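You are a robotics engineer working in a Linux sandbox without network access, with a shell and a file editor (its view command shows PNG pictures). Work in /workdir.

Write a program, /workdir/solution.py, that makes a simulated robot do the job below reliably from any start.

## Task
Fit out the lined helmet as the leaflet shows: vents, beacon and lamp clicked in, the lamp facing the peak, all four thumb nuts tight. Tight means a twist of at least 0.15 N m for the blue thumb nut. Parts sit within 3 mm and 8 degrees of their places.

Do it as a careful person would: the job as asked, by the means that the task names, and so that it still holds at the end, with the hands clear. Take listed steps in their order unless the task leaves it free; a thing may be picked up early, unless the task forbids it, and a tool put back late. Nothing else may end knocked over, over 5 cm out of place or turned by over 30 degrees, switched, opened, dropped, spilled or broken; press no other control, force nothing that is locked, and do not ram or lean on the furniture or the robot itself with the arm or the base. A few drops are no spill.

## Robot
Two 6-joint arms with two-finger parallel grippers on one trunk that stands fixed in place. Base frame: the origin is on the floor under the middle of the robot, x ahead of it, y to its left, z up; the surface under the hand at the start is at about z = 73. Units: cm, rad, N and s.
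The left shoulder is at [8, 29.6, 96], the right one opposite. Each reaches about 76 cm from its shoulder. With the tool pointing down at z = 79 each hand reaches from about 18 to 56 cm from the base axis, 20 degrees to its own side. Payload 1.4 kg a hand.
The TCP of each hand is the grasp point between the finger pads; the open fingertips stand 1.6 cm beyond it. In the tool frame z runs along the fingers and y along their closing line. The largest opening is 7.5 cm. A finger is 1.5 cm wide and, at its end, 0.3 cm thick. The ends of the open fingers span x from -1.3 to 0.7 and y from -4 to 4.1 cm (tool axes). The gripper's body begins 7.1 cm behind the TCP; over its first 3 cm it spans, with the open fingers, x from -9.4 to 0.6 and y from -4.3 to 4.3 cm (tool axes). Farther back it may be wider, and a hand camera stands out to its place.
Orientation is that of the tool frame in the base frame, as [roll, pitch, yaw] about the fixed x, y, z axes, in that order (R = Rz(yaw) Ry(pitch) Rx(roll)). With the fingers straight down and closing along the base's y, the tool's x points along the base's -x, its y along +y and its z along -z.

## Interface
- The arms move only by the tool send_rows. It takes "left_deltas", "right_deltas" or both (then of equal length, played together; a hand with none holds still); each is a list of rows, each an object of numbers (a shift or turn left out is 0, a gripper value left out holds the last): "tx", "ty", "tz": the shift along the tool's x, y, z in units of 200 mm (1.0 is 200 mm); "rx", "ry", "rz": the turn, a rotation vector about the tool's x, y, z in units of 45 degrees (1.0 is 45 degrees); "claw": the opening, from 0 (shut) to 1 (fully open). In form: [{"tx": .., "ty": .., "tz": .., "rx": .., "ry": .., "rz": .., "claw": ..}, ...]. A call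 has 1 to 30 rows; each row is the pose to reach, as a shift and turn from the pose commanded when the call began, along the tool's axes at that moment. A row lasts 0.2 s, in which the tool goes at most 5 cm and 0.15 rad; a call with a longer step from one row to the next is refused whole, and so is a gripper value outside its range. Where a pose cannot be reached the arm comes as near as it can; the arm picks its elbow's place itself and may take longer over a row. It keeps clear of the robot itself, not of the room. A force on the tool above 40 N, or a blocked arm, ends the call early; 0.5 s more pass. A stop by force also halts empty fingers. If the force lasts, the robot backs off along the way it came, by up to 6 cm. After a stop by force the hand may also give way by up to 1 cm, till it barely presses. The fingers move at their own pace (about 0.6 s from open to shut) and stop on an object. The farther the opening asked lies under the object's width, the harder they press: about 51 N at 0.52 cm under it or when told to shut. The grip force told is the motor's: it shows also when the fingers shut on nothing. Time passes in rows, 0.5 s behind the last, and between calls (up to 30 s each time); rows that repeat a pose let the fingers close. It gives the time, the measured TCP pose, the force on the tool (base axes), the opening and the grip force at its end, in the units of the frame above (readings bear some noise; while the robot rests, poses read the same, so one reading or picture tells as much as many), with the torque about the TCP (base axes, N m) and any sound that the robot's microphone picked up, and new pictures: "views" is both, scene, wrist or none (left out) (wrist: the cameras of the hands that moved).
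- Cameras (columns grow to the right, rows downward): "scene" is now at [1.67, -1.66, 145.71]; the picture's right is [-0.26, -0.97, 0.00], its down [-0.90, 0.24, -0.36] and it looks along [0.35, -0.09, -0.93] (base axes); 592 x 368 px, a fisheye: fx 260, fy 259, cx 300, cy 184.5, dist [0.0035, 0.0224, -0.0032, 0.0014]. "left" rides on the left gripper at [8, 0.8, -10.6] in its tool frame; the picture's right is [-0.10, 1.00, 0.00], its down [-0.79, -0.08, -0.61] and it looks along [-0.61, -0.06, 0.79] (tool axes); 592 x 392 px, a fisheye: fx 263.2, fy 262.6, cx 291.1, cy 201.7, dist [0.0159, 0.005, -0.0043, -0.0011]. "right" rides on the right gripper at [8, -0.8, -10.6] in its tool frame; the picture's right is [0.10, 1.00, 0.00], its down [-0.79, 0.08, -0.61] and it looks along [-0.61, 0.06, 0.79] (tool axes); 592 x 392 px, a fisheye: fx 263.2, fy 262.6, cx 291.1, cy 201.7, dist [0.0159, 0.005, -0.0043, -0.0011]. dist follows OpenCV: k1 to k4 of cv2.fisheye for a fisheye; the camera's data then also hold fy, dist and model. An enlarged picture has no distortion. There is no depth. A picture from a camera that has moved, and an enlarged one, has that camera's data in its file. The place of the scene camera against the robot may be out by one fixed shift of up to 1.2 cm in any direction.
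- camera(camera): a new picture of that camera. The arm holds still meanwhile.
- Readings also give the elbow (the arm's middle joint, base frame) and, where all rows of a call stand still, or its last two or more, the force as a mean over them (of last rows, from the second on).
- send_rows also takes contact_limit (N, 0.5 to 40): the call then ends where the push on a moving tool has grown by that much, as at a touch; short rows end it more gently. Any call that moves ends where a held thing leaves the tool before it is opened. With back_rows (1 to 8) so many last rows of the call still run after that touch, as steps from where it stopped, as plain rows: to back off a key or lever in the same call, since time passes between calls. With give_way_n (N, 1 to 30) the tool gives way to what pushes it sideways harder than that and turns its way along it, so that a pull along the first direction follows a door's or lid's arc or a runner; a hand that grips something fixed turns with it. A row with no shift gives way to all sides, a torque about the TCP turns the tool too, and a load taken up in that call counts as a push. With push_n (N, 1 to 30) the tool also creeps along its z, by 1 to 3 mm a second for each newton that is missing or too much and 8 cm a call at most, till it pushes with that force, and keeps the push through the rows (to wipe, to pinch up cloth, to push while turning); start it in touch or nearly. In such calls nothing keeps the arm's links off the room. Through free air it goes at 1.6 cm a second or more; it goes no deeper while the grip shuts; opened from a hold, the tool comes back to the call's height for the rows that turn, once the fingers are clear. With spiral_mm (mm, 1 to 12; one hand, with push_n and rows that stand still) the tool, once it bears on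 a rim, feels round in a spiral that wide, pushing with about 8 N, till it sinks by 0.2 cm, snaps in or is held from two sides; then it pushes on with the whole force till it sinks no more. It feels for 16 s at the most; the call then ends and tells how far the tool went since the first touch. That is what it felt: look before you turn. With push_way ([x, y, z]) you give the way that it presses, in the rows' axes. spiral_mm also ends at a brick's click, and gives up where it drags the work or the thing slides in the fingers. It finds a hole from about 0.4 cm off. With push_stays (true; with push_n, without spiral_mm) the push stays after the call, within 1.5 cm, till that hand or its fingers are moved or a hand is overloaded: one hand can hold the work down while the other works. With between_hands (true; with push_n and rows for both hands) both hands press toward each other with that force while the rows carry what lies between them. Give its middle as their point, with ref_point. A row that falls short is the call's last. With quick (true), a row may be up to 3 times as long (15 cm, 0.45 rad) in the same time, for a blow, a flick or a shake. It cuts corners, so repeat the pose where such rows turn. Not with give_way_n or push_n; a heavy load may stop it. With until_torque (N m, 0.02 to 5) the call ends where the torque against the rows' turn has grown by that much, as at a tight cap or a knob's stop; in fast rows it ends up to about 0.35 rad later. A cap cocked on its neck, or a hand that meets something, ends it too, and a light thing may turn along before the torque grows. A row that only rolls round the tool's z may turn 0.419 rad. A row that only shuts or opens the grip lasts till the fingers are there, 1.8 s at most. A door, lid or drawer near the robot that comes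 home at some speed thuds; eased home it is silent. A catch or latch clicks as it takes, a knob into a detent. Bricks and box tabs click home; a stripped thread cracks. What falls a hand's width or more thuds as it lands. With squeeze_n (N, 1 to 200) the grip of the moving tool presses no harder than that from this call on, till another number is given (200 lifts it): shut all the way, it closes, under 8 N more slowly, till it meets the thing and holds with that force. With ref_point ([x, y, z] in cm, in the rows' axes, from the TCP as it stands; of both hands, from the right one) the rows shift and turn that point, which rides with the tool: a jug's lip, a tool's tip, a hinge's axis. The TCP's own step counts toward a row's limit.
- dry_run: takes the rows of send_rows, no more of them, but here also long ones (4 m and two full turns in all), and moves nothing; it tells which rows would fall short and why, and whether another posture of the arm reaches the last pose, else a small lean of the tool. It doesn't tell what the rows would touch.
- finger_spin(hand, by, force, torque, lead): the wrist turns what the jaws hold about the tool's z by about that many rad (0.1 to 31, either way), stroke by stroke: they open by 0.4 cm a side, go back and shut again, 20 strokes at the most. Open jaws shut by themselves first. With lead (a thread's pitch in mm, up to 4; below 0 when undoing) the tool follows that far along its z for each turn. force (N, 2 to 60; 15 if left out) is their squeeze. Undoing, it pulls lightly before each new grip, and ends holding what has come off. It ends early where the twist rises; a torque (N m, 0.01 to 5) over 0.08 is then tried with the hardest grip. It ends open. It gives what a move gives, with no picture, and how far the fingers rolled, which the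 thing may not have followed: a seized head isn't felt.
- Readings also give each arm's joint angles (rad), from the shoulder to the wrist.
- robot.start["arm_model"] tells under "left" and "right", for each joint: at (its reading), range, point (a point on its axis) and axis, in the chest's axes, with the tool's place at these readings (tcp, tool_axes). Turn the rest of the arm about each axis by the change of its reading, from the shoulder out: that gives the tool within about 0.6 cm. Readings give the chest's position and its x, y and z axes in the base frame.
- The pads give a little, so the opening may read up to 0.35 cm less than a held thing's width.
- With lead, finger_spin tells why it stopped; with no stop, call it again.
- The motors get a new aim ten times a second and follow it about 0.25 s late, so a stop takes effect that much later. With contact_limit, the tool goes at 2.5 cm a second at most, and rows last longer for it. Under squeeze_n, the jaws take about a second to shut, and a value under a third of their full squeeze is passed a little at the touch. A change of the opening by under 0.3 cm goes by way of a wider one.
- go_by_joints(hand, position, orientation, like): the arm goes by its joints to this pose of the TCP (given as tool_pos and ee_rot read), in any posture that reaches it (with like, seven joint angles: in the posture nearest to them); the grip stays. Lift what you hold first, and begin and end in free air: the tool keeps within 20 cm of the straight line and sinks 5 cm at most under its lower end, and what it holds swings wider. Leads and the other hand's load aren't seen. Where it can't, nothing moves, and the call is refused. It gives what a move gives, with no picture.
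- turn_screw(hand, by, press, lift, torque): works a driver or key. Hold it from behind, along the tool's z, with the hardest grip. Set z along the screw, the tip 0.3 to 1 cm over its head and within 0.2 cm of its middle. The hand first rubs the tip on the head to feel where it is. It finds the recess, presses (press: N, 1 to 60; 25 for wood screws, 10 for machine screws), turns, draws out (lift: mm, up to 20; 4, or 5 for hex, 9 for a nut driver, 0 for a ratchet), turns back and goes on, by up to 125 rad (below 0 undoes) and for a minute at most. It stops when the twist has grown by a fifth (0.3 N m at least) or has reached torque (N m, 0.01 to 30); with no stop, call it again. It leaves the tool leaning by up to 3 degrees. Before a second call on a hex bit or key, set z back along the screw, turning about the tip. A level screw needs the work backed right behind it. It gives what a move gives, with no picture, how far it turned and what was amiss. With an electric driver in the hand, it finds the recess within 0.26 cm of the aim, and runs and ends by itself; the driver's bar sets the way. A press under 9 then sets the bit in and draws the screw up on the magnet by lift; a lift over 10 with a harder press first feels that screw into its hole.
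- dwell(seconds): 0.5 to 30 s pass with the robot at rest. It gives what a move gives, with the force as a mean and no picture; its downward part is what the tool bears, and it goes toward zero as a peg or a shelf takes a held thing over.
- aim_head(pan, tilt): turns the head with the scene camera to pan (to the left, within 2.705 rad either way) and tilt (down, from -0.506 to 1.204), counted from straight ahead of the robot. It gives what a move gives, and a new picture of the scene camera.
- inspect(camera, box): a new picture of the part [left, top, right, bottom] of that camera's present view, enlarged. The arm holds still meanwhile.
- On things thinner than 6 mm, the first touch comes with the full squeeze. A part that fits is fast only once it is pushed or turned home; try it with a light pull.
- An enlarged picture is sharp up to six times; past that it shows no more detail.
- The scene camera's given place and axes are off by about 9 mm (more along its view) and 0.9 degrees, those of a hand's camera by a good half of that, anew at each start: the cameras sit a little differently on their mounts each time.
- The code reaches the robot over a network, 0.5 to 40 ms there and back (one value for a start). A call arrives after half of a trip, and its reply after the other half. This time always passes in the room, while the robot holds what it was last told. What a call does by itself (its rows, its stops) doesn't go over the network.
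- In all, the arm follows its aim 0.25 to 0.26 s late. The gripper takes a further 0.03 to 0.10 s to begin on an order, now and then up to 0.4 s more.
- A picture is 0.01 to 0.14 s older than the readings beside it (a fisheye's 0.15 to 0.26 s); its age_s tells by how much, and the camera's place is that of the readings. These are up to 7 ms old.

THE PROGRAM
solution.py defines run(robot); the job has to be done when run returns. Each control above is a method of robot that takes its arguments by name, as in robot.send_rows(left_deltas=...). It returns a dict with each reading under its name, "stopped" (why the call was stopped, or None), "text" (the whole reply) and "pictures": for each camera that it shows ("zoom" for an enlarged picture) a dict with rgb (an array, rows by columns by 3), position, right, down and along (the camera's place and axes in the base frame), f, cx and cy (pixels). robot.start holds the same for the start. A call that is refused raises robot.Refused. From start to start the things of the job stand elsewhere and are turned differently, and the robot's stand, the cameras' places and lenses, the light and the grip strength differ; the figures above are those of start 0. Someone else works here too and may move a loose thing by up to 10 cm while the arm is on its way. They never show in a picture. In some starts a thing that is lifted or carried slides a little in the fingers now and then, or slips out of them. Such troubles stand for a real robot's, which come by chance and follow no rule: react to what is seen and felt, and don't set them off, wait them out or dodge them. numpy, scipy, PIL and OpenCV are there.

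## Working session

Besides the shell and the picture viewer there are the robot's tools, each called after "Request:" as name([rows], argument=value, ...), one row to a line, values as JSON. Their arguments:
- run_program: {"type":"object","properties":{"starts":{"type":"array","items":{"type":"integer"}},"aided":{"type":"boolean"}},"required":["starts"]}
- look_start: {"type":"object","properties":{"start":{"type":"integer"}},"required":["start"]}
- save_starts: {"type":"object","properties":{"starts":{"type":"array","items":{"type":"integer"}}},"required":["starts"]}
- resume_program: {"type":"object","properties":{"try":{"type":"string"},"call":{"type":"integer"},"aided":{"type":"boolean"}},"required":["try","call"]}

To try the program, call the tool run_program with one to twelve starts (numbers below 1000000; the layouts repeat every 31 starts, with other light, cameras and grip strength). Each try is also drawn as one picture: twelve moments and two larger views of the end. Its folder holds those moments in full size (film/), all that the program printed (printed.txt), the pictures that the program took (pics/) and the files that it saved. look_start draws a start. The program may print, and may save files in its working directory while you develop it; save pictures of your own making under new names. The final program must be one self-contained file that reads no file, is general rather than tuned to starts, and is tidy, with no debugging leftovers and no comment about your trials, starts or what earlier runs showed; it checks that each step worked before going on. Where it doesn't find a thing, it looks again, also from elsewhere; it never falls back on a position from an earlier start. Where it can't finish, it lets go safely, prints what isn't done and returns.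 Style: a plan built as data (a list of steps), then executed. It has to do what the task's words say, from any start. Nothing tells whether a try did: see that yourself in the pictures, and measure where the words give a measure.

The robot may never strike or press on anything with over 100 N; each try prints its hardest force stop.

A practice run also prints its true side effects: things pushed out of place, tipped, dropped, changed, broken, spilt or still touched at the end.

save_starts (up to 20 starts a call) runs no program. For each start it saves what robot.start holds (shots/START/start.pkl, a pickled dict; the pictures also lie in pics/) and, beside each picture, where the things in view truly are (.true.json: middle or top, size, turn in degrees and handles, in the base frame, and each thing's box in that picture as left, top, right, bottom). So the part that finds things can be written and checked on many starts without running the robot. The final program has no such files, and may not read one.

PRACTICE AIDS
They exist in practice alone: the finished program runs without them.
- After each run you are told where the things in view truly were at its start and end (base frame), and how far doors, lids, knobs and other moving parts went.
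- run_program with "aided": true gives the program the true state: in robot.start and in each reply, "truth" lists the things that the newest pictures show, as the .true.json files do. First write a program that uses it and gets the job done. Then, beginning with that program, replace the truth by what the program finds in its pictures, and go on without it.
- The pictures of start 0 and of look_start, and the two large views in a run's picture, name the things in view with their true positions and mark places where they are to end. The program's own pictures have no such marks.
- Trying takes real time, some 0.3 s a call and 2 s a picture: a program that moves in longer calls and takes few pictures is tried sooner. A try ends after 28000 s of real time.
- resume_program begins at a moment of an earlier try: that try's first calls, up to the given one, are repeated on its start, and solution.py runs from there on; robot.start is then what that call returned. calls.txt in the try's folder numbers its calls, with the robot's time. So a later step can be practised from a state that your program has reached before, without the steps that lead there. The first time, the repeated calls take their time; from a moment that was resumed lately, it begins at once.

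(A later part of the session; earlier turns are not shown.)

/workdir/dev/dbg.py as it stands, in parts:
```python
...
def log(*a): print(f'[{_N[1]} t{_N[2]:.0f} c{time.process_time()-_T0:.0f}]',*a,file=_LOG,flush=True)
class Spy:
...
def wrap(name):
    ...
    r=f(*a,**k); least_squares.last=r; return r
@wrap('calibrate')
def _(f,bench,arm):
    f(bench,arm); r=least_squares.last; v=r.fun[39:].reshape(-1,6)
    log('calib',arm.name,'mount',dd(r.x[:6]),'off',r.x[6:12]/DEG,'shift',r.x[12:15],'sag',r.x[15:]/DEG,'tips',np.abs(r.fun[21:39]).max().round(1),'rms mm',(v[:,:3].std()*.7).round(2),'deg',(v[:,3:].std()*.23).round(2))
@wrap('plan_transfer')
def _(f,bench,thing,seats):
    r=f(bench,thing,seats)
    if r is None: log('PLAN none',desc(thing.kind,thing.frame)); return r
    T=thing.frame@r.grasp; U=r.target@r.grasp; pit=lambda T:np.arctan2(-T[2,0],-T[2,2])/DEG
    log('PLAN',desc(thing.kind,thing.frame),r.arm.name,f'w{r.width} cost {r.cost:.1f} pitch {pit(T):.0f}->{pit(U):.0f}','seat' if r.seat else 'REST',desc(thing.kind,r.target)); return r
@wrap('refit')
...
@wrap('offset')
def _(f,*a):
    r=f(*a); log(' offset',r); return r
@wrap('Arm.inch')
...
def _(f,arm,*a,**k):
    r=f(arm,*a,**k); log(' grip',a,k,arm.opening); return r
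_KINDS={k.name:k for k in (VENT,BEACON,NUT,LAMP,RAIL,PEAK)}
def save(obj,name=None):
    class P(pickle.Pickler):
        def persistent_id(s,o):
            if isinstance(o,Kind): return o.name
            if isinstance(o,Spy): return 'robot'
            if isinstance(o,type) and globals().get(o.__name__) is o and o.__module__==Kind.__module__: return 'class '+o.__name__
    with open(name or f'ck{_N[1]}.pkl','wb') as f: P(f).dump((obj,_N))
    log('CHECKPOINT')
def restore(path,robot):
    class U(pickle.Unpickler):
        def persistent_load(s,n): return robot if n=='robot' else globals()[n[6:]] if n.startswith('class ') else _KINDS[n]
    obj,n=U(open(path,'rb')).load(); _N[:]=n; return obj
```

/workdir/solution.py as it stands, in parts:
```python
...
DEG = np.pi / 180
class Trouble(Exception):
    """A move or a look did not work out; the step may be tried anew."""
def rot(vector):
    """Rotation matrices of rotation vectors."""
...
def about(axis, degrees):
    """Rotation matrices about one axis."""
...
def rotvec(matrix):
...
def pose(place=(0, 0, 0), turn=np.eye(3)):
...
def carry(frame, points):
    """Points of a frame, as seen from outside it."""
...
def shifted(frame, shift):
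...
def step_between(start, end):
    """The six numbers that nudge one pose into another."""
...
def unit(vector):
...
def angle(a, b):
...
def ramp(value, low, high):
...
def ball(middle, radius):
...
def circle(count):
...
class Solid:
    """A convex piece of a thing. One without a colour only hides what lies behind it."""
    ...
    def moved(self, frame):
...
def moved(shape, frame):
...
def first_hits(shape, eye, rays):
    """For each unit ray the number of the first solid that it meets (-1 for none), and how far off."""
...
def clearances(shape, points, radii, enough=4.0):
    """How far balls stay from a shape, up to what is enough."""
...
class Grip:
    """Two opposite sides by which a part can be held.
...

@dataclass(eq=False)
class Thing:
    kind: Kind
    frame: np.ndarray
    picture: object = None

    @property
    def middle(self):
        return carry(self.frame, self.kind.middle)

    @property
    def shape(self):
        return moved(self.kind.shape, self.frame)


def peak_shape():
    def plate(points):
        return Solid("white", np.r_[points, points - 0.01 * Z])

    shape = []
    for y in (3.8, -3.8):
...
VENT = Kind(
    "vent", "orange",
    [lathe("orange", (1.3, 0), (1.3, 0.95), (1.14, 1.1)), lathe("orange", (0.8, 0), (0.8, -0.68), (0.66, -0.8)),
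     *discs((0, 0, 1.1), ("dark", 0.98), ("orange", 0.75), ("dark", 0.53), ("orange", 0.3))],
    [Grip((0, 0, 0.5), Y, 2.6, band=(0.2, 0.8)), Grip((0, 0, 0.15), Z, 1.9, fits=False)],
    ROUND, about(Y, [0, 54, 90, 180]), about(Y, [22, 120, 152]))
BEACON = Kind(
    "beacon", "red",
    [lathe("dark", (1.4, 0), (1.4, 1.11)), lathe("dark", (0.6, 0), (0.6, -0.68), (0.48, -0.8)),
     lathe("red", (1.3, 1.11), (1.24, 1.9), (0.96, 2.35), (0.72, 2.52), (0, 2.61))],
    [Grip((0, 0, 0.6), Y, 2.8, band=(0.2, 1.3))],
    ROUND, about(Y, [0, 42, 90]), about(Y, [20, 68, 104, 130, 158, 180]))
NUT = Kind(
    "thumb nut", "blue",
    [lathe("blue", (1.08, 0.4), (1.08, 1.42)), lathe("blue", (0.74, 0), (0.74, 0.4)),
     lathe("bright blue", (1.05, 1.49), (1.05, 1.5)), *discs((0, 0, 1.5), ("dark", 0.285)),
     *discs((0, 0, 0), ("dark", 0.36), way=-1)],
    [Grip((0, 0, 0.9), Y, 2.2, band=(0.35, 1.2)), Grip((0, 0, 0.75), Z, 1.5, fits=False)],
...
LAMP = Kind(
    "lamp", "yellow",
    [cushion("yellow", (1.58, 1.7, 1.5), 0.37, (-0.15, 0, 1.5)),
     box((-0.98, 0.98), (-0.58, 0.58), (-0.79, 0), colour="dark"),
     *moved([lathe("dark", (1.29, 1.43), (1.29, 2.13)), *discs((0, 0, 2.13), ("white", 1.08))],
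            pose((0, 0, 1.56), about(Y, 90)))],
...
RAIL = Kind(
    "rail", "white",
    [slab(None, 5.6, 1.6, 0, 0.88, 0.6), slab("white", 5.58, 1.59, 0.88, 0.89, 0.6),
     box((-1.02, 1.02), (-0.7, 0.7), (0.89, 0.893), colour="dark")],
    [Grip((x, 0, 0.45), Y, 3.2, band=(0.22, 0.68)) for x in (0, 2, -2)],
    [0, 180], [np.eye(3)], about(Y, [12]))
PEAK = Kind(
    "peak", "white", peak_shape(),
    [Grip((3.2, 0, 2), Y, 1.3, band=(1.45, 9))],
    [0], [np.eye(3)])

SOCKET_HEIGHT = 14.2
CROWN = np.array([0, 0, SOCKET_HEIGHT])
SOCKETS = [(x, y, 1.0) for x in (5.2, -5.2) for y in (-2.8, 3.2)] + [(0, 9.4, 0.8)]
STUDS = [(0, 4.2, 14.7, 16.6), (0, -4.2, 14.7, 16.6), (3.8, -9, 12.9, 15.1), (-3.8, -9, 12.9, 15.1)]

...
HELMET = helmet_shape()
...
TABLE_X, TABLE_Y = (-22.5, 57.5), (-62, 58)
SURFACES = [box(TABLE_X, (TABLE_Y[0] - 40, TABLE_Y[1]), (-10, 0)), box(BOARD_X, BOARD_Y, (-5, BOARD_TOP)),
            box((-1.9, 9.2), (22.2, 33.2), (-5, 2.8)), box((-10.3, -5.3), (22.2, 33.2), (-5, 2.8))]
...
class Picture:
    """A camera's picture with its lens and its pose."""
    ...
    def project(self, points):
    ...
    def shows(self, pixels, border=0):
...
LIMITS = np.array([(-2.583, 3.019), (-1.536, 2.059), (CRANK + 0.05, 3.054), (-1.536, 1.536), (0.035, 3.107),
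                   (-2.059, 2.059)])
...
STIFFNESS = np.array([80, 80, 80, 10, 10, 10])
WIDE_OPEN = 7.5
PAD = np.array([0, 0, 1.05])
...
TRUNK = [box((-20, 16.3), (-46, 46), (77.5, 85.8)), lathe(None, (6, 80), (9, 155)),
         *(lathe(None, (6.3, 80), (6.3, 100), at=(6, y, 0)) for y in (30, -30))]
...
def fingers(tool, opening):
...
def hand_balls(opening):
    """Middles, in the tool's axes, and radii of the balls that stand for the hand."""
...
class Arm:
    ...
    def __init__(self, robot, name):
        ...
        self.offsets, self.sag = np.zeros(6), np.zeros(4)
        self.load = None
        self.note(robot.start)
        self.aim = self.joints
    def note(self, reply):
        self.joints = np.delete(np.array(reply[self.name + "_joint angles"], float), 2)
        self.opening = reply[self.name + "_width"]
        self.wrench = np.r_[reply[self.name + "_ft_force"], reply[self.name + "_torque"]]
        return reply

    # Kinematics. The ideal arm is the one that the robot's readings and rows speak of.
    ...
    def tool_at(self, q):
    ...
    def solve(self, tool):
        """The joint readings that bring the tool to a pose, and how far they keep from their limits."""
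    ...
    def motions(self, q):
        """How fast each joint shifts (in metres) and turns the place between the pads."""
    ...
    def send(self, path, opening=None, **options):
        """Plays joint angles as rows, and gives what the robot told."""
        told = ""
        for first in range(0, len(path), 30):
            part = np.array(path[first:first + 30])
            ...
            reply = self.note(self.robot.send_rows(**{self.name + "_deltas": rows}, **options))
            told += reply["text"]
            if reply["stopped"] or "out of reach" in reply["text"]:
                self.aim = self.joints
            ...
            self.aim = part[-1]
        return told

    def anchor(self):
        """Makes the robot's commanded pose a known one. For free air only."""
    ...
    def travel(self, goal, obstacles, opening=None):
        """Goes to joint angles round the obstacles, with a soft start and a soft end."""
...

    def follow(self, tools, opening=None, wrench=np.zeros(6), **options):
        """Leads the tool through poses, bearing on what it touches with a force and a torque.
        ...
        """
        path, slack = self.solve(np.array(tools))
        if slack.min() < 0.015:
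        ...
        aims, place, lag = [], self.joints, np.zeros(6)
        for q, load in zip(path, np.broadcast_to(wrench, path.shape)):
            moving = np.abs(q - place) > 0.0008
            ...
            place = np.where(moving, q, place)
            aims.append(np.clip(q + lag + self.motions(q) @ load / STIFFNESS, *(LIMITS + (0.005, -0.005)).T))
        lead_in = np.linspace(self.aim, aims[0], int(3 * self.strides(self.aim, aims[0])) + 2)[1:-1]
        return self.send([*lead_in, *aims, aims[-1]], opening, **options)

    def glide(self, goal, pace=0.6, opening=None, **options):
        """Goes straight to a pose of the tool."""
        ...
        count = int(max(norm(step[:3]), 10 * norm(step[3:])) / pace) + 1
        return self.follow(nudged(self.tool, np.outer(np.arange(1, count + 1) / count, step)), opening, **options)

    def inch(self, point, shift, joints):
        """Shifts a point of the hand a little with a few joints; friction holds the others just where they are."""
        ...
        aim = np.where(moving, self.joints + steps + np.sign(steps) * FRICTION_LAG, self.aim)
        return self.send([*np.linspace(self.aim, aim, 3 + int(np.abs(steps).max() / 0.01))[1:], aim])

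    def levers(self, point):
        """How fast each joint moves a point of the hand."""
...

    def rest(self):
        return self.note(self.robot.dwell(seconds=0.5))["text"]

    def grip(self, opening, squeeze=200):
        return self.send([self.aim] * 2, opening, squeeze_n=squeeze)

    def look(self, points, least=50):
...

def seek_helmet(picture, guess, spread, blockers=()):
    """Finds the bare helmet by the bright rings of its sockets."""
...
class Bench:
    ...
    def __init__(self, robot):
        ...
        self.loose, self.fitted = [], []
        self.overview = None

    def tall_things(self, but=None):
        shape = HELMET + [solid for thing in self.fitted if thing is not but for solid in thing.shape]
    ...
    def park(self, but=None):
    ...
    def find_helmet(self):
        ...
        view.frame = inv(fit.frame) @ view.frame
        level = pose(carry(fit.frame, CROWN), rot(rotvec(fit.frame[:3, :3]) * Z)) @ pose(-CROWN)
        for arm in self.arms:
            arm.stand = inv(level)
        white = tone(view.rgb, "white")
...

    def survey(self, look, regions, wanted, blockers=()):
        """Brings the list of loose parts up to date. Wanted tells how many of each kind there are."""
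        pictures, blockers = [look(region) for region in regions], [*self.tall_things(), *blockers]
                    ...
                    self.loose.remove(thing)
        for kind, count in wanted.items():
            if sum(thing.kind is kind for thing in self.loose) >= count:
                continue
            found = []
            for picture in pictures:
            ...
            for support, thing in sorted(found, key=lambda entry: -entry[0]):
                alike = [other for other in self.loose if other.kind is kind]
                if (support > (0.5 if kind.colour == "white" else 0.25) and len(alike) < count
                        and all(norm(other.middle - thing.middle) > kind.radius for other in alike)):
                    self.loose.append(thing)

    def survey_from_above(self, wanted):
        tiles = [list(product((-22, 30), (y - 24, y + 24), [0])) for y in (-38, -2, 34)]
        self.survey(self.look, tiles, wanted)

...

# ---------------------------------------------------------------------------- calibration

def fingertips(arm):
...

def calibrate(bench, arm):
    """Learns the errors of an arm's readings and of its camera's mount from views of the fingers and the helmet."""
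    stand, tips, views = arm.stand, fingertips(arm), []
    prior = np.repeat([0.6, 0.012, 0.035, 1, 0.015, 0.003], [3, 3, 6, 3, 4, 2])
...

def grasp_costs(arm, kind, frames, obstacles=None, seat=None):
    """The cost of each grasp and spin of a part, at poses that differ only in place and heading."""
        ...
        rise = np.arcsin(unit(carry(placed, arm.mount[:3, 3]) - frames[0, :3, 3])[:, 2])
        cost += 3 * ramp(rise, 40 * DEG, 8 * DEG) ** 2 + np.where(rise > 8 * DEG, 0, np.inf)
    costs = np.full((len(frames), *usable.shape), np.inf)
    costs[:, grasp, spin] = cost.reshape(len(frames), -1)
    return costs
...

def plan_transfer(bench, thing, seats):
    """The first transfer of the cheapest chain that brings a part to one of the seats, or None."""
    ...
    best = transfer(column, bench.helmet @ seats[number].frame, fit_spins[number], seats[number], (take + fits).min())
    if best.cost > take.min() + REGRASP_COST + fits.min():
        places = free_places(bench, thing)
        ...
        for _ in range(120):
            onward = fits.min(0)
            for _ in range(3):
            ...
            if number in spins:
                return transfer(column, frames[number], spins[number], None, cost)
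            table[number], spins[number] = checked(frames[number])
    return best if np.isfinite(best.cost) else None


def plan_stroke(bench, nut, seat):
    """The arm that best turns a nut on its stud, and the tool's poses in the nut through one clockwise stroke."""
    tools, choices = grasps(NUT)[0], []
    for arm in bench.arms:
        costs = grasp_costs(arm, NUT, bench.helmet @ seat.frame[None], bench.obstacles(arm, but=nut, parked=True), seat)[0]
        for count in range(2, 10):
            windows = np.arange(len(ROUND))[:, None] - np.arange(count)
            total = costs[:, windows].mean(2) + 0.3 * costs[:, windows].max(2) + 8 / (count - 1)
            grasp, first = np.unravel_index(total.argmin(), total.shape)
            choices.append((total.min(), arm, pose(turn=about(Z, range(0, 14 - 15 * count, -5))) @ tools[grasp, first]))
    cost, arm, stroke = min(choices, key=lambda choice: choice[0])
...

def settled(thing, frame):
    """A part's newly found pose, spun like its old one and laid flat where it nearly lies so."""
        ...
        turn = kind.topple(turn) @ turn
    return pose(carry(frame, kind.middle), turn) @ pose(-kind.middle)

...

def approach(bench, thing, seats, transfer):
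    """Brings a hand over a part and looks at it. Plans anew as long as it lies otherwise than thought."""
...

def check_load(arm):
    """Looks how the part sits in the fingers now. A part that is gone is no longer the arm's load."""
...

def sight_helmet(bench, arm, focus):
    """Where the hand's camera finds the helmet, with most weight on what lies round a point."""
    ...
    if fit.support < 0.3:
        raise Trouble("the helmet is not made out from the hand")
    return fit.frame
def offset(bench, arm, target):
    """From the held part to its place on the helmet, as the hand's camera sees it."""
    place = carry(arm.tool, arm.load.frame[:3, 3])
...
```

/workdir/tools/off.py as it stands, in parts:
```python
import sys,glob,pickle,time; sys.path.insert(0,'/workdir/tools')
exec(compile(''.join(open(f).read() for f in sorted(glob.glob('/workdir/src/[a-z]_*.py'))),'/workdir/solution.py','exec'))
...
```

```bash
cd /workdir
python3 - <<'E'
import sys; sys.path.insert(0,'tools')
from ed import sub
sub('c',('(1.08, 0.4), (1.08, 1.42)','(1.07, 0.4), (1.07, 1.42)'),('(1.05, 1.49), (1.05, 1.5)','(1.04, 1.49), (1.04, 1.5)'),('0.285','0.28'),
('[Grip((3.2, 0, 2), Y, 1.3, band=(1.45, 9))]','[Grip((3.2, 0, 2), Y, 1.45, band=(1.45, 9)), Grip((3.6, 0, 2), X, 4.55, band=(1.5, 9))]'),
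('(0, 4.2, 14.7, 16.6), (0, -4.2, 14.7, 16.6), (3.8, -9, 12.9, 15.1), (-3.8, -9, 12.9, 15.1)','(0, 4.2, 14.8, 16.6), (0, -4.2, 14.8, 16.6), (3.8, -9, 13, 15.1), (-3.8, -9, 13, 15.1)'),
)
sub('e',("        self.load = None\n","        self.load = self.taken_at = None\n        self.heard = \"\"\n"),
('''        self.wrench = np.r_[reply[self.name + "_ft_force"], reply[self.name + "_torque"]]
''','''        self.wrench = np.r_[reply[self.name + "_ft_force"], reply[self.name + "_torque"]]
        self.heard += reply["text"].partition("heard")[2]
'''),
('''as rows, and gives what the robot told."""
        told = ""
''','''as rows."""
'''),
('''            told += reply["text"]
''',''),("        return told\n",""),
("        return self.send([*lead_in","        self.send([*lead_in"),
("        return self.follow(nudged","        self.follow(nudged"),
("        return self.send([*np.linspace","        self.send([*np.linspace"),
('''        return self.note(self.robot.dwell(seconds=0.5))["text"]''','''        self.note(self.robot.dwell(seconds=0.5))'''),
("        return self.send([self.aim] * 2, opening","        self.send([self.aim], opening"),
("            aims.append(np.clip(q + lag + self.motions(q) @ load / STIFFNESS, *(LIMITS + (0.005, -0.005)).T))",
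 "            give = self.motions(q) @ wrench / STIFFNESS if any(wrench) else 0\n            aims.append(np.clip(q + lag + give, *(LIMITS + (0.005, -0.005)).T))"),
("for q, load in zip(path, np.broadcast_to(wrench, path.shape)):","for q in path:"),
)
sub('e',(("    def follow(self","        path, slack"),'''    def follow(self, tools, opening=None, press=0):
        """Leads the tool through poses, pressing down with some force.

        Each joint is aimed ahead by what it gives under that force and by what its friction holds it back.
        """
'''),("self.motions(q) @ wrench / STIFFNESS if any(wrench) else 0","-press * self.motions(q)[:, 2] / STIFFNESS if press else 0"),
("aims[-1]], opening, **options)","aims[-1]], opening)"),
("def glide(self, goal, pace=0.6, opening=None, **options):","def glide(self, goal, pace=0.6, opening=None, press=0):"),
("count, step)), opening, **options)","count, step)), opening, press)"))
sub('g',(("@dataclass(eq=False)\nclass Seat","@cache"),'''@dataclass(eq=False)
class Seat:
    """A part's place on the helmet, and how far the part goes down from where it first can touch."""
    frame: np.ndarray
    depth: float


@dataclass
class Transfer:
    """One pick and place: the tool's pose in the part, and the part's pose on its seat or on the bench."""
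    thing: Thing
    arm: Arm
    grasp: np.ndarray
    width: float
    target: np.ndarray
    to_seat: bool
    cost: float


'''),
("def grasp_costs(",'''def sockets_in_view(arm, tools, widths):
    """How many of the helmet's sockets the hand's camera sees past the fingers."""
    eye = arm.mount[:3, 3]
    sights = carry(inv(tools), [(x, y, SOCKET_HEIGHT) for x, y, _ in SOCKETS]) - eye
    _, y, z = np.moveaxis(eye + sights * (0.6 - eye[0]) / np.minimum(sights[..., :1], -0.1), -1, 0)
    return ((z > 3) | (z > -5) & (np.abs(y) > widths[:, None] / 2 + 1.5 - 0.45 * z)).sum(1)


def grasp_costs('''),
("np.where(rise > 8 * DEG, 0, np.inf)\n","np.where(rise > 8 * DEG, 0, np.inf)\n        cost += 1.5 * ramp(sockets_in_view(arm, placed, widths[grasp]), 4, 0) ** 2\n"),
(("def plan_transfer(","    if best.cost >"),'''def plan_transfer(bench, thing, seat):
    """The first transfer of the cheapest chain that brings a part to its seat; its cost is infinite if none does."""
    kind, arms = thing.kind, bench.arms
    tools, grips = grasps(kind)
    obstacles = [bench.obstacles(arm, but=thing, parked=True) for arm in arms]

    def checked(frame, seat=None):
        costs = np.vstack([grasp_costs(arm, kind, frame[None], around, seat)[0] for arm, around in zip(arms, obstacles)])
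        return costs.min(1), costs.argmin(1)

    def transfer(column, frame, spins, to_seat, cost):
        arm, grasp = divmod(column, len(grips))
        tool = tools[grasp, take_spins[column]]
        target = frame @ tools[grasp, spins[column]] @ inv(tool)
        return Transfer(thing, arms[arm], tool, grips[grasp].width, target, to_seat, cost)

    (take, take_spins), (fits, fit_spins) = checked(thing.frame), checked(bench.helmet @ seat.frame, seat)
    best = transfer((take + fits).argmin(), seat.frame, fit_spins, True, (take + fits).min())
'''),
("onward = fits.min(0)","onward = fits"),("spins[number], None, cost)","spins[number], False, cost)"),
("    return best if np.isfinite(best.cost) else None\n",'''    return best


def choose_transfer(bench, kind, seat):
    """The transfer of whichever loose part of a kind is handiest, or None."""
    best = None
    for thing in bench.lying_about(kind):
        transfer = plan_transfer(bench, thing, seat)
        if transfer.cost < (best.cost if best else np.inf):
            best = transfer
    return best
'''),
("range(0, 14 - 15 * count, -5)","np.arange(2 * count - 1) * -7.5"),
)
sub('f',("    def tall_things(self",'''    def lying_about(self, kind):
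        return [thing for thing in self.loose if thing.kind is kind]

    def tall_things(self'''),
('''    def survey(self, look, regions, wanted, blockers=()):
        """Brings the list of loose parts up to date. Wanted tells how many of each kind there are."""''',
'''    def missing(self, kind):
        return KIT[kind] - sum(thing.kind is kind for thing in self.loose + self.fitted)

    def survey(self, look, regions, blockers=()):
        """Brings the list of loose parts up to date."""'''),
('''        for kind, count in wanted.items():
            if sum(thing.kind is kind for thing in self.loose) >= count:
                continue
''','''        for kind in filter(self.missing, KIT):
'''),
('''                alike = [other for other in self.loose if other.kind is kind]
''',''),
("and len(alike) < count","and self.missing(kind)"),("for other in alike","for other in self.lying_about(kind)"),
("def survey_from_above(self, wanted):","def survey_from_above(self):"),("tiles, wanted)","tiles)"),
)
sub('c',("\nSOCKET_HEIGHT = 14.2","KIT = {VENT: 4, BEACON: 1, NUT: 4, LAMP: 1, PEAK: 1, RAIL: 1}\n\nSOCKET_HEIGHT = 14.2"))
sub('h',(("def approach(","def check_load"),'''def approach(bench, transfer, seat):
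    """Brings a hand over a part and looks at it. Plans anew as long as it lies otherwise than thought."""
    thing = transfer.thing
    for _ in range(4):
        arm, tool = transfer.arm, thing.frame @ transfer.grasp
        bench.park(but=arm)
        arm.go(shifted(tool, 4 * way_back(tool)), bench.obstacles(arm), transfer.width + AMPLE)
        picture = arm.look(ball(thing.middle, thing.kind.radius + 1.5))
        blockers = bench.tall_things() + fingers(arm.tool, arm.opening)
        fit = locate(thing.kind, [view for view in (thing.picture, picture) if view], thing.middle, 1.5, blockers)
        if fit.support < 0.45:
            bench.loose.remove(thing)
            raise Trouble(f"the {thing.kind.name} is not where it was seen")
        frame = settled(thing, fit.frame, picture)
        change, thing.frame = step_between(thing.frame, frame), frame
        if norm(change[:3]) < 0.8 and norm(change[3:]) < 8 * DEG and arm.solve(frame @ transfer.grasp)[1] > 0.04:
            return transfer
        thing.picture = picture
        transfer = plan_transfer(bench, thing, seat)
        if np.isinf(transfer.cost):
            break
    raise Trouble(f"no grasp found for the {thing.kind.name}")


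def pick(bench, transfer):
    arm, thing, kind = transfer.arm, transfer.thing, transfer.thing.kind
    bench.loose.remove(thing)
    tool = thing.frame @ transfer.grasp
    opening = widest(arm, tool, transfer.width, bench.obstacles(arm))
    arm.glide(shifted(tool, 1.8 * way_back(tool)), opening=opening)
    for stage in range(4):
        picture = arm.look(ball(thing.middle, kind.radius + 0.5))
        fit = refit(thing, picture, (0.3, 0.3, 0.1, 0.03, 0.03, 0.05), fingers(arm.tool, arm.opening) + SURFACES[1:])
        if fit.support < 0.4:
            raise Trouble(f"the {kind.name} has moved")
        thing.frame = settled(thing, fit.frame, picture)
        tool = thing.frame @ transfer.grasp
        gap = carry(tool, PAD) - carry(arm.tool, PAD)
        if stage == 0:
            arm.glide(shifted(tool, 0.05 * Z), pace=0.4)
        elif norm(gap) > 0.17 and stage < 3:
            arm.inch(carry(arm.tool, PAD), gap, [1, 3, 4])
        else:
            break
    arm.grip(0, squeeze=12)
    arm.grip(0)
    if abs(arm.opening + 0.15 - transfer.width) > 0.4:
        arm.grip(opening)
        raise Trouble(f"the fingers missed the {kind.name}")
    arm.load, arm.taken_at = Thing(kind, shifted(inv(transfer.grasp), gap @ arm.tool[:3, :3] * (1, 0, 1))), tool
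    arm.back_off(4 * way_back(tool))
    check_load(arm)


def let_go(bench, arm, way):
    arm.glide(arm.tool)
    arm.load = None
    arm.grip(arm.opening + 0.45)
    arm.grip(widest(arm, arm.tool, arm.opening - 0.3, bench.obstacles(arm)) + 0.1)
    arm.back_off(way)


def set_down(bench, arm, tool):
    """Puts the held part on the bench, with the tool as near to a pose as the bench lets it."""
    lowest = np.r_[carry(arm.load.frame, arm.load.kind.points), hand_balls(arm.opening)[0]]
    tool = shifted(tool, -Z * clearances(SURFACES, carry(tool, lowest), 0).min())
    arm.go(shifted(tool, 3.5 * way_back(tool)), bench.obstacles(arm))
    arm.glide(shifted(tool, 0.6 * Z))
    arm.glide(shifted(tool, -0.1 * Z), pace=0.2)
    thing = Thing(arm.load.kind, tool @ arm.load.frame)
    let_go(bench, arm, 4 * way_back(tool))
    bench.loose.append(thing)


'''),
("def settled(thing, frame):","def settled(thing, frame, picture):"),
("    return pose(carry(frame, kind.middle), turn) @ pose(-kind.middle)","    return grounded(kind, pose(carry(frame, kind.middle), turn) @ pose(-kind.middle), picture.eye)"),
(("def sight_helmet(",None),''))
sub('e',("    def follow(self",'''    def go(self, tool, obstacles, opening=None):
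        """Travels to a pose of the tool and comes to rest there."""
        goal, slack = self.solve(tool)
        if slack < 0.015:
            raise Trouble(f"out of the {self.name} arm's reach")
        self.travel(goal, obstacles, opening)
        self.rest()

    def follow(self'''),
("    def inch(self",'''    def back_off(self, way):
        """Goes as far along a way as the arm reaches."""
        tools = shifted(self.tool, np.outer(np.arange(1, 9) / 8, way))
        tools = tools[np.minimum.accumulate(self.solve(tools)[1]) > 0.02]
        if len(tools):
            self.follow(tools)

    def inch(self'''))
E
cat > src/i_fitting.py <<'E'
# ---------------------------------------------------------------------------- fitting parts

THREAD_PITCH, THREAD_LENGTH = 0.08, 0.47
TIGHT = 0.15


def sight_helmet(bench, arm, focus, blockers=()):
    """Where the hand's camera finds the helmet, and the picture, which also shows a point of it."""
    picture = arm.look(carry(bench.helmet, np.r_[ball(focus, 2), CROWN + circle(8) * (6.5, 5, 0)]))
    blockers = [*blockers, *fingers(arm.tool, arm.opening), *(moved(arm.load.shape, arm.tool) if arm.load else [])]
    fit = fit_helmet([picture], bench.helmet, bench.fitted, (0.15, 0.15, 0.08, 0.003, 0.003, 0.008), blockers)
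    if fit.support < 0.4:
        raise Trouble("the helmet is not made out from the hand")
    if fit.support > 0.6 and fit.edges > 200:
        bench.helmet = levelled(fit.frame)
    return fit.frame, picture


def offset(bench, arm, target):
    """From the held part to its place on the helmet, as the hand's camera sees it."""
    helmet, _ = sight_helmet(bench, arm, target[:3, 3])
    return (helmet @ target - arm.tool @ arm.load.frame)[:3, 3]


def line_up(bench, arm, target, depth):
    """Brings the held part just over its seat, then lowers it into the mouth with the shoulder alone."""
    arm.glide(shifted(bench.helmet @ target, (depth + 0.45) * Z) @ inv(arm.load.frame), pace=0.4)
    for tolerance in (0.05, 0.06, 0.07, 0.08, 0.09, 0.1, 0.12, np.inf):
        gap = offset(bench, arm, target) + depth * Z
        place = carry(arm.tool, arm.load.frame[:3, 3])
        rise = arm.levers(place)[1] / arm.levers(place)[1, 2]
        aside = gap - rise * gap[2]
        if gap[2] > -0.06 and tolerance < 1:
            arm.inch(place, rise * (gap[2] + 0.35), [1])
        elif norm(aside) > tolerance:
            arm.inch(place, aside, [1, 3, 4])
        else:
            break
    arm.inch(place, rise * (gap[2] - 0.35), [1])


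def lower_in(bench, arm, target, depth, height):
    """Feeds the held part into its seat till it stands no higher than so far over it. Gives the way that is left."""
    for aside in (np.zeros(3), np.zeros(3), *0.15 * circle(5)):
        check_load(arm)
        line_up(bench, arm, shifted(target, aside), depth)
        gap, stirs = offset(bench, arm, target), 0
        while stirs < 3:
            arm.glide(shifted(arm.tool, np.maximum(gap, (-9, -9, -0.6))), pace=0.2, press=1)
            before, gap = gap, offset(bench, arm, target)
            if gap[2] > -height and norm(gap[:2]) < 0.25:
                return gap
            if gap[2] < before[2] + 0.2:
                stirs += 1
                loop = circle(8) * (0.1 + 0.08 * stirs) + gap * (1, 1, 0)
                arm.follow(shifted(arm.tool, loop), press=1.5)
        arm.back_off((gap[2] + depth + 1) * Z)
    raise Trouble(f"the {arm.load.kind.name} does not go into its seat")


def leave_fitted(bench, arm, target):
    """Lets go of a part on the helmet."""
    thing = Thing(arm.load.kind, target)
    let_go(bench, arm, 2.5 * Z)
    bench.fitted.append(thing)
    return thing


def measure(bench, arm, thing, spread):
    """The pose of a fitted part on the helmet, and the helmet's pose, as the hand's camera sees them."""
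    bench.fitted.remove(thing)
    try:
        cover = Solid(None, carry(bench.helmet @ thing.frame, thing.kind.points))
        helmet, picture = sight_helmet(bench, arm, thing.middle, [cover])
    finally:
        bench.fitted.append(thing)
    fit = refit(Thing(thing.kind, helmet @ thing.frame), picture, spread,
                fingers(arm.tool, arm.opening) + moved(bench.tall_things(but=thing), helmet @ inv(bench.helmet)))
    if fit.support < 0.35:
        raise Trouble(f"the {thing.kind.name} is not seen in its place")
    return inv(helmet) @ fit.frame, helmet


def click_in(bench, arm, target, seat):
    """Presses a vent, the beacon or the lamp home."""
    arm.heard = ""
    gap = lower_in(bench, arm, target, seat.depth, seat.depth - 0.05)
    for force in (8, 12, 16, 21, 27):
        arm.glide(shifted(arm.tool, gap), pace=0.2, press=force)
        gap = offset(bench, arm, target)
        if "snap" in arm.heard and gap[2] > -0.25:
            break
    else:
        arm.glide(shifted(arm.tool, 0.6 * Z), pace=0.2)
        if offset(bench, arm, target)[2] < -0.25 and "snap" not in arm.heard:
            raise Trouble(f"the {arm.load.kind.name} did not click in")
    leave_fitted(bench, arm, target)


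def put_on_studs(bench, arm, target, seat):
    """Lays the rail or the peak over its two studs."""
    gap = lower_in(bench, arm, target, seat.depth, 0.5)
    arm.glide(shifted(arm.tool, gap), pace=0.2, press=1)
    leave_fitted(bench, arm, target)


def start_nut(bench, arm, target, seat):
    """Sets a thumb nut on its stud."""
    lower_in(bench, arm, target, seat.depth, (THREAD_LENGTH + seat.depth) / 2)
    leave_fitted(bench, arm, shifted(seat.frame, THREAD_LENGTH * Z))


def tighten(bench, seat):
    """Runs a thumb nut down stroke by stroke, till it twists back clearly harder than is asked for."""
    nut = bench.fitted_at(seat)
    arm, stroke = plan_stroke(bench, nut, seat)
    bench.park(but=arm)
    tools = bench.helmet @ seat.frame @ stroke
    opening = min(widest(arm, tool, 2.2, bench.obstacles(arm, but=nut), 1.4) for tool in tools)
    arm.go(shifted(tools[0], (seat.depth + 1.2) * Z), bench.obstacles(arm), opening)
    stops = [*range(4, len(stroke) - 1, 4), len(stroke) - 1]
    free_twists, turned, unseen = [np.full(len(stops), 0.05)], 0, 1
    while turned < 12:
        if unseen > 0.6:
            seen, helmet = measure(bench, arm, nut, (0.03, 0.03, 0.2, 0.03, 0.03, 0.03))
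            height, unseen = seen[2, 3] - seat.frame[2, 3], 0
            nut.frame = shifted(seat.frame, np.clip(height, 0, THREAD_LENGTH) * Z)
            tools = helmet @ pose(seen[:3, 3]) @ stroke
            arm.glide(tools[0], pace=0.4)
        press = 2 * (height > THREAD_LENGTH - 0.12)
        usual = np.interp(range(len(stroke)), stops, np.median(free_twists, axis=0))
        arm.grip(0)
        at, twists, twist = 0, [], 0
        while at < len(stroke) - 1 and twist < 1.8 * TIGHT:
            onward = at + 1 if twist > 0.7 * TIGHT else min(stop for stop in stops if stop > at)
            arm.follow(tools[at + 1:onward + 1], press=press)
            at, twist = onward, arm.twist() - usual[onward]
            twists += [arm.twist()] * (at in stops)
        if twist >= 1.8 * TIGHT and height < 0.2:
            let_go(bench, arm, 2.5 * Z)
            return
        if press or twist > 0.7 * TIGHT:
            arm.glide(arm.tool)
        if height > 0.15 and len(twists) == len(stops):
            free_twists.append(twists)
        arm.grip(opening)
        arm.follow(tools[at::-1])
        turned, unseen = turned + at / 48, unseen + at / 48
    raise Trouble("the thumb nut does not get tight")


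E
cat > src/j_job.py <<'E'
# ---------------------------------------------------------------------------- the job

def fit(bench, kind, seat, finish):
    """Fetches a part, setting it down and taking it anew as often as needed, and puts it in its seat."""
    if bench.fitted_at(seat):
        return
    for _ in range(8):
        transfer = choose_transfer(bench, kind, seat)
        if transfer is None:
            if not bench.missing(kind):
                raise Trouble(f"no hand can take the {kind.name}")
            search(bench, kind)
            continue
        transfer = approach(bench, transfer, seat)
        arm = transfer.arm
        pick(bench, transfer)
        if transfer.to_seat:
            over = shifted(bench.helmet @ transfer.target, (seat.depth + 1.1) * Z)
            arm.go(over @ inv(arm.load.frame), bench.obstacles(arm))
            finish(bench, arm, transfer.target, seat)
            return
        set_down(bench, arm, transfer.target @ inv(arm.load.frame))
    raise Trouble(f"the {kind.name} could not be brought into a grasp that fits")


@dataclass
class Step:
    title: str
    skill: object
    details: tuple


def fitting(title, kind, place, depth, finish):
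    return Step(title, fit, (kind, Seat(pose(place, about(Z, 0 if kind.is_round else -90)), depth), finish))


def screwing(title, place):
    seat = Seat(pose(place), 0.9)
    return Step(f"set on the {title}", fit, (NUT, seat, start_nut)), Step(f"tighten the {title}", tighten, (seat,))


PLAN = [
    Step("find the helmet and the parts", look_round, ()),
    Step("learn where the left hand truly is", calibrate, ("left",)),
    Step("learn where the right hand truly is", calibrate, ("right",)),
    fitting("click in the far front vent", VENT, (5.2, -2.8, 14.24), 0.78, click_in),
    fitting("click in the far rear vent", VENT, (5.2, 3.2, 14.24), 0.78, click_in),
    fitting("click in the near front vent", VENT, (-5.2, -2.8, 14.24), 0.78, click_in),
    fitting("click in the near rear vent", VENT, (-5.2, 3.2, 14.24), 0.78, click_in),
    fitting("click in the beacon", BEACON, (0, 9.4, 14.24), 0.78, click_in),
    fitting("lay the rail on its studs", RAIL, (0, 0, 14.8), 1.8, put_on_studs),
    *screwing("rail's rear thumb nut", (0, 4.2, 15.7)),
    *screwing("rail's front thumb nut", (0, -4.2, 15.7)),
    fitting("lay the peak on its studs", PEAK, (0, -9, 13), 2.1, put_on_studs),
    *screwing("peak's far thumb nut", (3.8, -9, 14.2)),
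    *screwing("peak's near thumb nut", (-3.8, -9, 14.2)),
    fitting("click in the lamp, facing the peak", LAMP, (0, 0, 15.78), 0.72, click_in),
]


def make_safe(bench):
    """Frees both hands, puts what they hold back on the bench and parks them."""
    for arm in bench.arms:
        arm.rest()
        if arm.opening < 0.5:
            arm.load = None
        if not arm.load and arm.is_gripping:
            arm.grip(arm.opening + 1)
        if carry(arm.tool, PAD)[2] < 22:
            arm.back_off(3 * Z)
        arm.anchor()
        if arm.load:
            check_load(arm)
            set_down(bench, arm, arm.taken_at)
    bench.park()


def carry_out(bench, step, attempts=6):
    """Does a step, after each mishap from a fresh look. Tells whether it got done."""
    for attempt in range(attempts):
        try:
            if attempt:
                make_safe(bench)
                look_round(bench)
            step.skill(bench, *step.details)
            return True
        except (Trouble, bench.robot.Refused) as trouble:
            print(f"{step.title}: {trouble}")
    return False


def run(robot):
    bench = Bench(robot)
    for number, step in enumerate(PLAN):
        if not carry_out(bench, step):
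            print("Not done: " + "; ".join(left.title for left in PLAN[number:]))
            break
    carry_out(bench, Step("clear the hands", make_safe, ()))
E
python3 - <<'E'
import sys; sys.path.insert(0,'tools')
from ed import sub
sub('e',("    def rest(self):",'''    def twist(self):
        """The torque about the upright with which the held thing resists a clockwise turn."""
        return self.wrench[5]

    def rest(self):'''),
('''        self.opening = reply[self.name + "_width"]
''','''        self.opening, self.is_gripping = reply[self.name + "_width"], reply[self.name + "_finger_force"] > 4
'''))
sub('f',("def calibrate(bench, arm):","def calibrate(bench, name):"),
("    stand, tips, views = arm.stand,","    arm = next(arm for arm in bench.arms if arm.name == name)\n    stand, tips, views = bench.stand,"),
("        level = pose(carry(fit.frame, CROWN), rot(rotvec(fit.frame[:3, :3]) * Z)) @ pose(-CROWN)\n","        self.stand = pose(CROWN) @ inv(pose(carry(fit.frame, CROWN), levelled(fit.frame)[:3, :3]))\n"),
("arm.stand = inv(level)","arm.stand = self.stand"),
("        self.overview = None\n","        self.overview = self.stand = None\n"),
("def seek_helmet(",'''def levelled(helmet):
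    """The helmet's pose, set flat on the board."""
    return pose(carry(helmet, CROWN) * (1, 1, 0), rot(rotvec(helmet[:3, :3]) * Z))


def seek_helmet('''),
("    def tall_things(self",'''    def fitted_at(self, seat):
        return next((thing for thing in self.fitted if norm((thing.frame - seat.frame)[:3, 3]) < 0.7), None)

    def tall_things(self'''),
("    def missing(self",'''    def track_helmet(self):
        """Finds the helmet anew; it has some play between its pegs."""
        picture = self.look(CROWN + 11 * circle(8))
        fits = []
        for turn, shift in product((0, -4, 4), (np.zeros(3), *0.5 * circle(6))):
            guess = self.helmet @ pose(shift, about(Z, turn))
            fits.append(fit_helmet([picture], guess, self.fitted, (0.4, 0.4, 0.02, 0.001, 0.001, 0.05)))
            if fits[-1].support > 0.75:
                break
        self.helmet = levelled(max(fits, key=lambda fit: fit.support).frame)

    def missing(self'''),
("# ---------------------------------------------------------------------------- calibration\n",'''def look_round(bench):
    """Takes in the bench from the head."""
    if bench.leaflet is None:
        for arm in bench.arms:
            arm.anchor()
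        bench.park()
        bench.find_helmet()
    else:
        bench.park()
        bench.track_helmet()
    bench.survey_from_above()


def visible(picture, points, blockers):
    ways = points - picture.eye
    return picture.shows(picture.project(points), 15) & (first_hits(blockers, picture.eye, unit(ways))[1] > norm(ways, axis=1))


def search(bench, kind):
    """Looks for a part from the head, then with the hands where the head cannot see, then with them everywhere."""
    lacking = bench.missing(kind)
    look_round(bench)
    points = np.array(list(product(np.arange(TABLE_X[0] + 1, 34, 2), np.arange(-55, 56, 2), [2])))
    points = points[clearances([HELMET[0], bench.leaflet], points, 0) > 0.7]
    hidden = ~visible(bench.overview, points, [HELMET[0], *moved(TRUNK[:1], bench.stand)])
    for unseen in (points[hidden], points[::5]):
        for _ in range(6):
            if bench.missing(kind) < lacking:
                return
            if not len(unseen):
                break
            target = max(unseen, key=lambda point: (norm(unseen - point, axis=1) < 10).sum())
            near, views = norm(unseen - target, axis=1) < 18, []
            for arm in bench.arms:
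                for q in viewpoints(arm, target, bench.obstacles(arm, parked=True), (22, 42), 3)[0][:150]:
                    tool = arm.tool_at(q)
                    seen = near & visible(Picture(arm.lens, tool @ arm.mount), unseen, [HELMET[0], *fingers(tool, WIDE_OPEN)])
                    views.append((seen.sum(), arm, q, seen))
            count, arm, q, seen = max(views, key=lambda view: view[0], default=(0, None, None, None))
            if count:
                bench.park(but=arm)
                arm.go(arm.tool_at(q), bench.obstacles(arm), WIDE_OPEN)
                bench.survey(arm.look, [(unseen[seen, None] + 3 * circle(4)).reshape(-1, 3)], fingers(arm.tool, WIDE_OPEN))
            unseen = unseen[~(seen if count else near)]
    if bench.missing(kind) >= lacking:
        raise Trouble(f"the {kind.name} is not to be found")


# ---------------------------------------------------------------------------- calibration
'''))
E
python3 - <<'E'
import sys; sys.path.insert(0,'/workdir/tools')
from ed import sub
sub('/workdir/dev/dbg.py',
(("@wrap('calibrate')","    log('calib'"),'''@wrap('calibrate')
def _(f,bench,name):
    f(bench,name); arm=bench.arms[name=='right']; r=least_squares.last; v=r.fun[39:].reshape(-1,6)
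'''),
("if r is None: log","if np.isinf(r.cost): log"),("if r.seat else","if r.to_seat else"),
("def _(f,*a):\n    r=f(*a); log(' offset',r); return r","def _(f,b,a,t):\n    r=f(b,a,t); log(' offset',r,'F',a.wrench[:3]); return r"),
("    r=f(arm,*a,**k); log(' grip',a,k,arm.opening); return r\n",'''    r=f(arm,*a,**k)
    if not _TW: log(' grip',np.round(a,1),k,arm.opening)
_TW=[]
@wrap('Arm.twist')
def _(f,arm):
    r=f(arm)
    if _TW[-1][0]!=_N[1]: _TW.append((_N[1],r,arm.side,arm.joints,arm.aim,arm.wrench,arm.opening))
    return r
@wrap('measure')
def _(f,b,a,thing,spread):
    r=f(b,a,thing,spread); log('measure',thing.kind.name,r[0][:3,3],f'tilt {angle(r[0][:3,2],Z)/DEG:.0f}','tw',' '.join(f'{100*t[1]:.0f}' for t in _TW[measure.k:])); measure.k=len(_TW); return r
measure.k=0
@wrap('plan_stroke')
def _(f,*a):
    arm,S=f(*a); log('STROKE',arm.name,(len(S)-1)*7.5,'pitch',round(np.arctan2(-S[0,2,0],-S[0,2,2])/DEG)); return arm,S
@wrap('tighten')
def _(f,*a):
    _TW.append((0,0)); measure.k=1
    try: f(*a)
    finally: log('END tw',' '.join(f'{100*t[1]:.0f}' for t in _TW[measure.k:])); pickle.dump(_TW[1:],open(f'tw{_N[1]}.pkl','wb')); _TW.clear()
@wrap('carry_out')
def _(f,bench,step,**k):
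    n=[i for i,s in enumerate(PLAN) if s is step]; log('STEP',step.title)
    if n and n[0]>2: save((bench,n[0]))
    step.skill=globals()[step.skill.__name__]; return f(bench,step,**k)
_print=print
def print(*a,**k):
    if not k: log('PRINT',*a)
    _print(*a,**k)
RESUME=None
@wrap('run')
def _(f,robot):
    global Bench,PLAN
    robot=Spy(robot)
    try:
        if RESUME:
            b,n=restore(RESUME,robot)
            for step in PLAN[n:STOP]:
                if not carry_out(b,step): print('Not done',step.title); break
            carry_out(b,Step("clear the hands",make_safe,()))
        else: f(robot)
    except BaseException: log('CRASH',traceback.format_exc()); raise
    log('FIN')
'''),("    log('CHECKPOINT')\n",""))
E
cat > tools/build.py <<'E'
#!/usr/bin/env python3
"""build.py [dev files... | runs/X/ckN.pkl[:stop]]: concatenates src/[a-z]_*.py (+ dev wrappers) into solution.py"""
import sys,glob
s=''.join(open(f).read() for f in sorted(glob.glob('/workdir/src/[a-z]_*.py'))).rstrip('\n')+'\n'
for f in sys.argv[1:]:
    if '.pkl' in f: p,_,n=f.partition(':'); s+=f'\nRESUME="/workdir/{p}"; STOP={n or None}\n'
    else: s+='\n\n'+open(f'/workdir/dev/{f}.py').read()
compile(s,'solution.py','exec'); open('/workdir/solution.py','w').write(s); print(len(s.splitlines()),'lines')
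E
sed -i 's/^def fit(bench, kind/def install(bench, kind/; s/Step(title, fit, /Step(title, install, /; s/", fit, (NUT/", install, (NUT/' src/j_job.py
python3 tools/build.py; python3 -m pyflakes solution.py 2>&1 | head; python3 tools/build.py dbg; df -h /workdir | tail -1; du -sh runs
```

```text
1715 lines
python3.13: No module named pyflakes
1838 lines
/dev/vda        252G  2.1G   80G   3% /
688M	runs
```

```bash
cd /workdir && cat > tools/lint.py <<'E'
"""undefined / unused globals, unused locals, long lines in src"""
import glob,dis,builtins,ast,re
s=''.join(open(f).read() for f in sorted(glob.glob('/workdir/src/[a-z]_*.py'))); c=compile(s,'s','exec'); g={'__name__':'__main__'}; exec(c,g)
def walk(c):
    for i in dis.get_instructions(c):
        if i.opname=='LOAD_GLOBAL' and i.argval not in g and not hasattr(builtins,i.argval): print('undefined',i.argval,'in',c.co_name)
    for k in c.co_consts:
        if hasattr(k,'co_code'): walk(k)
walk(c)
t=ast.parse(s)
names=set(n for n in g if not n.startswith('__'))|{f.name for f in ast.walk(t) if isinstance(f,ast.FunctionDef)}
for n in names:
    if len(re.findall(r'\b'+n+r'\b',s))<2 and n!='run': print('unused',n)
for f in ast.walk(t):
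    if isinstance(f,ast.FunctionDef):
        ld={n.id for n in ast.walk(f) if isinstance(n,ast.Name) and isinstance(n.ctx,ast.Load)}
        st={n.id for n in ast.walk(f) if isinstance(n,ast.Name) and isinstance(n.ctx,ast.Store)}|{a.arg for a in f.args.args}
        if st-ld-{'_','self'}: print('unused in',f.name,st-ld-{'_','self'})
L=[i+1 for i,l in enumerate(s.split('\n')) if len(l)>120]
if L: print(len(L),'long lines')
E
python3 tools/lint.py
```

```text
unused THREAD_PITCH
unused in fingertips {'count'}
11 long lines
```

Request:
run_program(starts=[15,4])

```text
start 15: the program ran to its end; ended at 304 s after 257 calls; force stops 0; side effects: none; picture: runs/018_start15/film.png
truly, at the start (base frame, cm): lamp rail middle [31.8, -42.0, 74.3], turned -88.0 degrees; helmet peak middle [43.4, -35.0, 75.7], turned -158.0 degrees; vent plug middle [23.2, 25.8, 75.1], turned 164.0 degrees; vent plug middle [27.2, 39.8, 73.9], turned -109.0 degrees; vent plug middle [23.1, 34.8, 75.1], turned -88.0 degrees; red beacon middle [36.1, 37.6, 74.7], turned 75.0 degrees; blue thumb nut middle [24.2, -10.0, 74.9], turned -100.0 degrees; blue thumb nut middle [42.3, -21.9, 74.9], turned -114.0 degrees; blue thumb nut middle [37.0, -24.1, 74.9], turned -177.0 degrees; blue thumb nut middle [23.4, -16.2, 74.9], turned 91.0 degrees; helmet lamp middle [30.6, 20.0, 76.1], turned 88.0 degrees; lined helmet middle [37.5, 0.0, 81.9], turned -90.0 degrees; helmet kit board middle [35.0, -2.0, 74.4], turned -90.0 degrees
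truly, at the end (base frame, cm): lamp rail middle [31.8, -42.0, 74.3], turned -88.0 degrees; helmet peak middle [43.4, -35.0, 75.7], turned -158.0 degrees; vent plug middle [32.3, -2.8, 87.4], turned 148.0 degrees; vent plug middle [42.7, -2.8, 87.3], turned -138.0 degrees; vent plug middle [42.7, 3.2, 87.3], turned -78.0 degrees; vent plug middle [51.5, -4.1, 73.9], turned -172.0 degrees; red beacon middle [36.1, 37.6, 74.7], turned 75.0 degrees; blue thumb nut middle [24.2, -10.0, 74.9], turned -100.0 degrees; blue thumb nut middle [42.3, -21.9, 74.9], turned -114.0 degrees; blue thumb nut middle [37.0, -24.1, 74.9], turned -177.0 degrees; blue thumb nut middle [23.4, -16.2, 74.9], turned 91.0 degrees; helmet lamp middle [30.6, 20.0, 76.1], turned 88.0 degrees; lined helmet middle [37.5, 0.0, 81.9], turned -90.0 degrees
click in the near rear vent: no hand can take the vent
click in the near rear vent: no hand can take the vent
click in the near rear vent: no hand can take the vent
click in the near rear vent: no hand can take the vent
click in the near rear vent: no hand can take the vent
click in the near rear vent: no hand can take the vent
Not done: click in the near rear vent; click in the beacon; lay the rail on its studs; set on the rail's rear thumb nut; tighten the rail's rear thumb nut; set on the rail's front thumb nut; tighten the rail's front thumb nut; lay the peak on its studs; set on the peak's far thumb nut; tighten the peak's far thumb nut; set on the peak's near thumb nut; tighten the peak's near thumb nut; click in the lamp, facing the peak

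start 4: the program ran to its end; ended at 2064 s after 1378 calls; force stops 0; side effects: none; picture: runs/018_start4/film.png
truly, at the start (base frame, cm): lamp rail middle [28.5, -14.4, 74.3], turned 71.0 degrees; helmet peak middle [39.3, -19.7, 75.7], turned -6.0 degrees; vent plug middle [46.1, 42.6, 73.9], turned -53.0 degrees; vent plug middle [32.4, 11.3, 75.1], turned -5.0 degrees; vent plug middle [38.8, 40.7, 75.1], turned -163.0 degrees; vent plug middle [30.7, 29.0, 75.1], turned -91.0 degrees; red beacon middle [40.6, 21.5, 75.9], turned -7.0 degrees; blue thumb nut middle [45.7, -33.7, 74.9], turned -89.0 degrees; blue thumb nut middle [41.5, -36.3, 73.7], turned -28.0 degrees; blue thumb nut middle [34.1, -5.7, 74.9], turned 8.0 degrees; blue thumb nut middle [33.1, -40.2, 73.7], turned -175.0 degrees; helmet lamp middle [32.8, 21.2, 76.1], turned -46.0 degrees; lined helmet middle [47.5, 5.0, 81.9], turned -90.0 degrees; helmet kit board middle [45.0, 3.0, 74.4], turned -90.0 degrees
truly, at the end (base frame, cm): lamp rail middle [47.4, 4.7, 88.2], turned 88.0 degrees; helmet peak middle [47.0, -7.9, 87.5], turned -92.0 degrees; vent plug middle [42.3, 8.1, 87.4], turned -73.0 degrees; vent plug middle [52.7, 7.8, 87.4], turned -8.0 degrees; vent plug middle [42.1, 2.1, 87.4], turned 179.0 degrees; vent plug middle [52.5, 1.8, 87.4], turned -177.0 degrees; red beacon middle [47.7, 14.1, 88.1], turned -60.0 degrees; blue thumb nut middle [50.8, -4.4, 87.9], turned 159.0 degrees; blue thumb nut middle [43.3, -4.1, 87.9], turned 24.0 degrees; blue thumb nut middle [47.5, 8.9, 89.4], turned 71.0 degrees; blue thumb nut middle [47.2, 0.6, 89.4], turned 161.0 degrees; helmet lamp middle [47.4, 4.6, 89.8], turned -93.0 degrees
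click in the near front vent: the helmet is not made out from the hand
click in the near rear vent: the helmet is not made out from the hand
solution.py:529: RuntimeWarning: invalid value encountered in divide
  _, score, _, where = cv2.minMaxLoc(2 * scores / (energy + 0.05 * own.sum()))
lay the peak on its studs: the fingers missed the peak
tighten the peak's far thumb nut: the helmet is not made out from the hand
```

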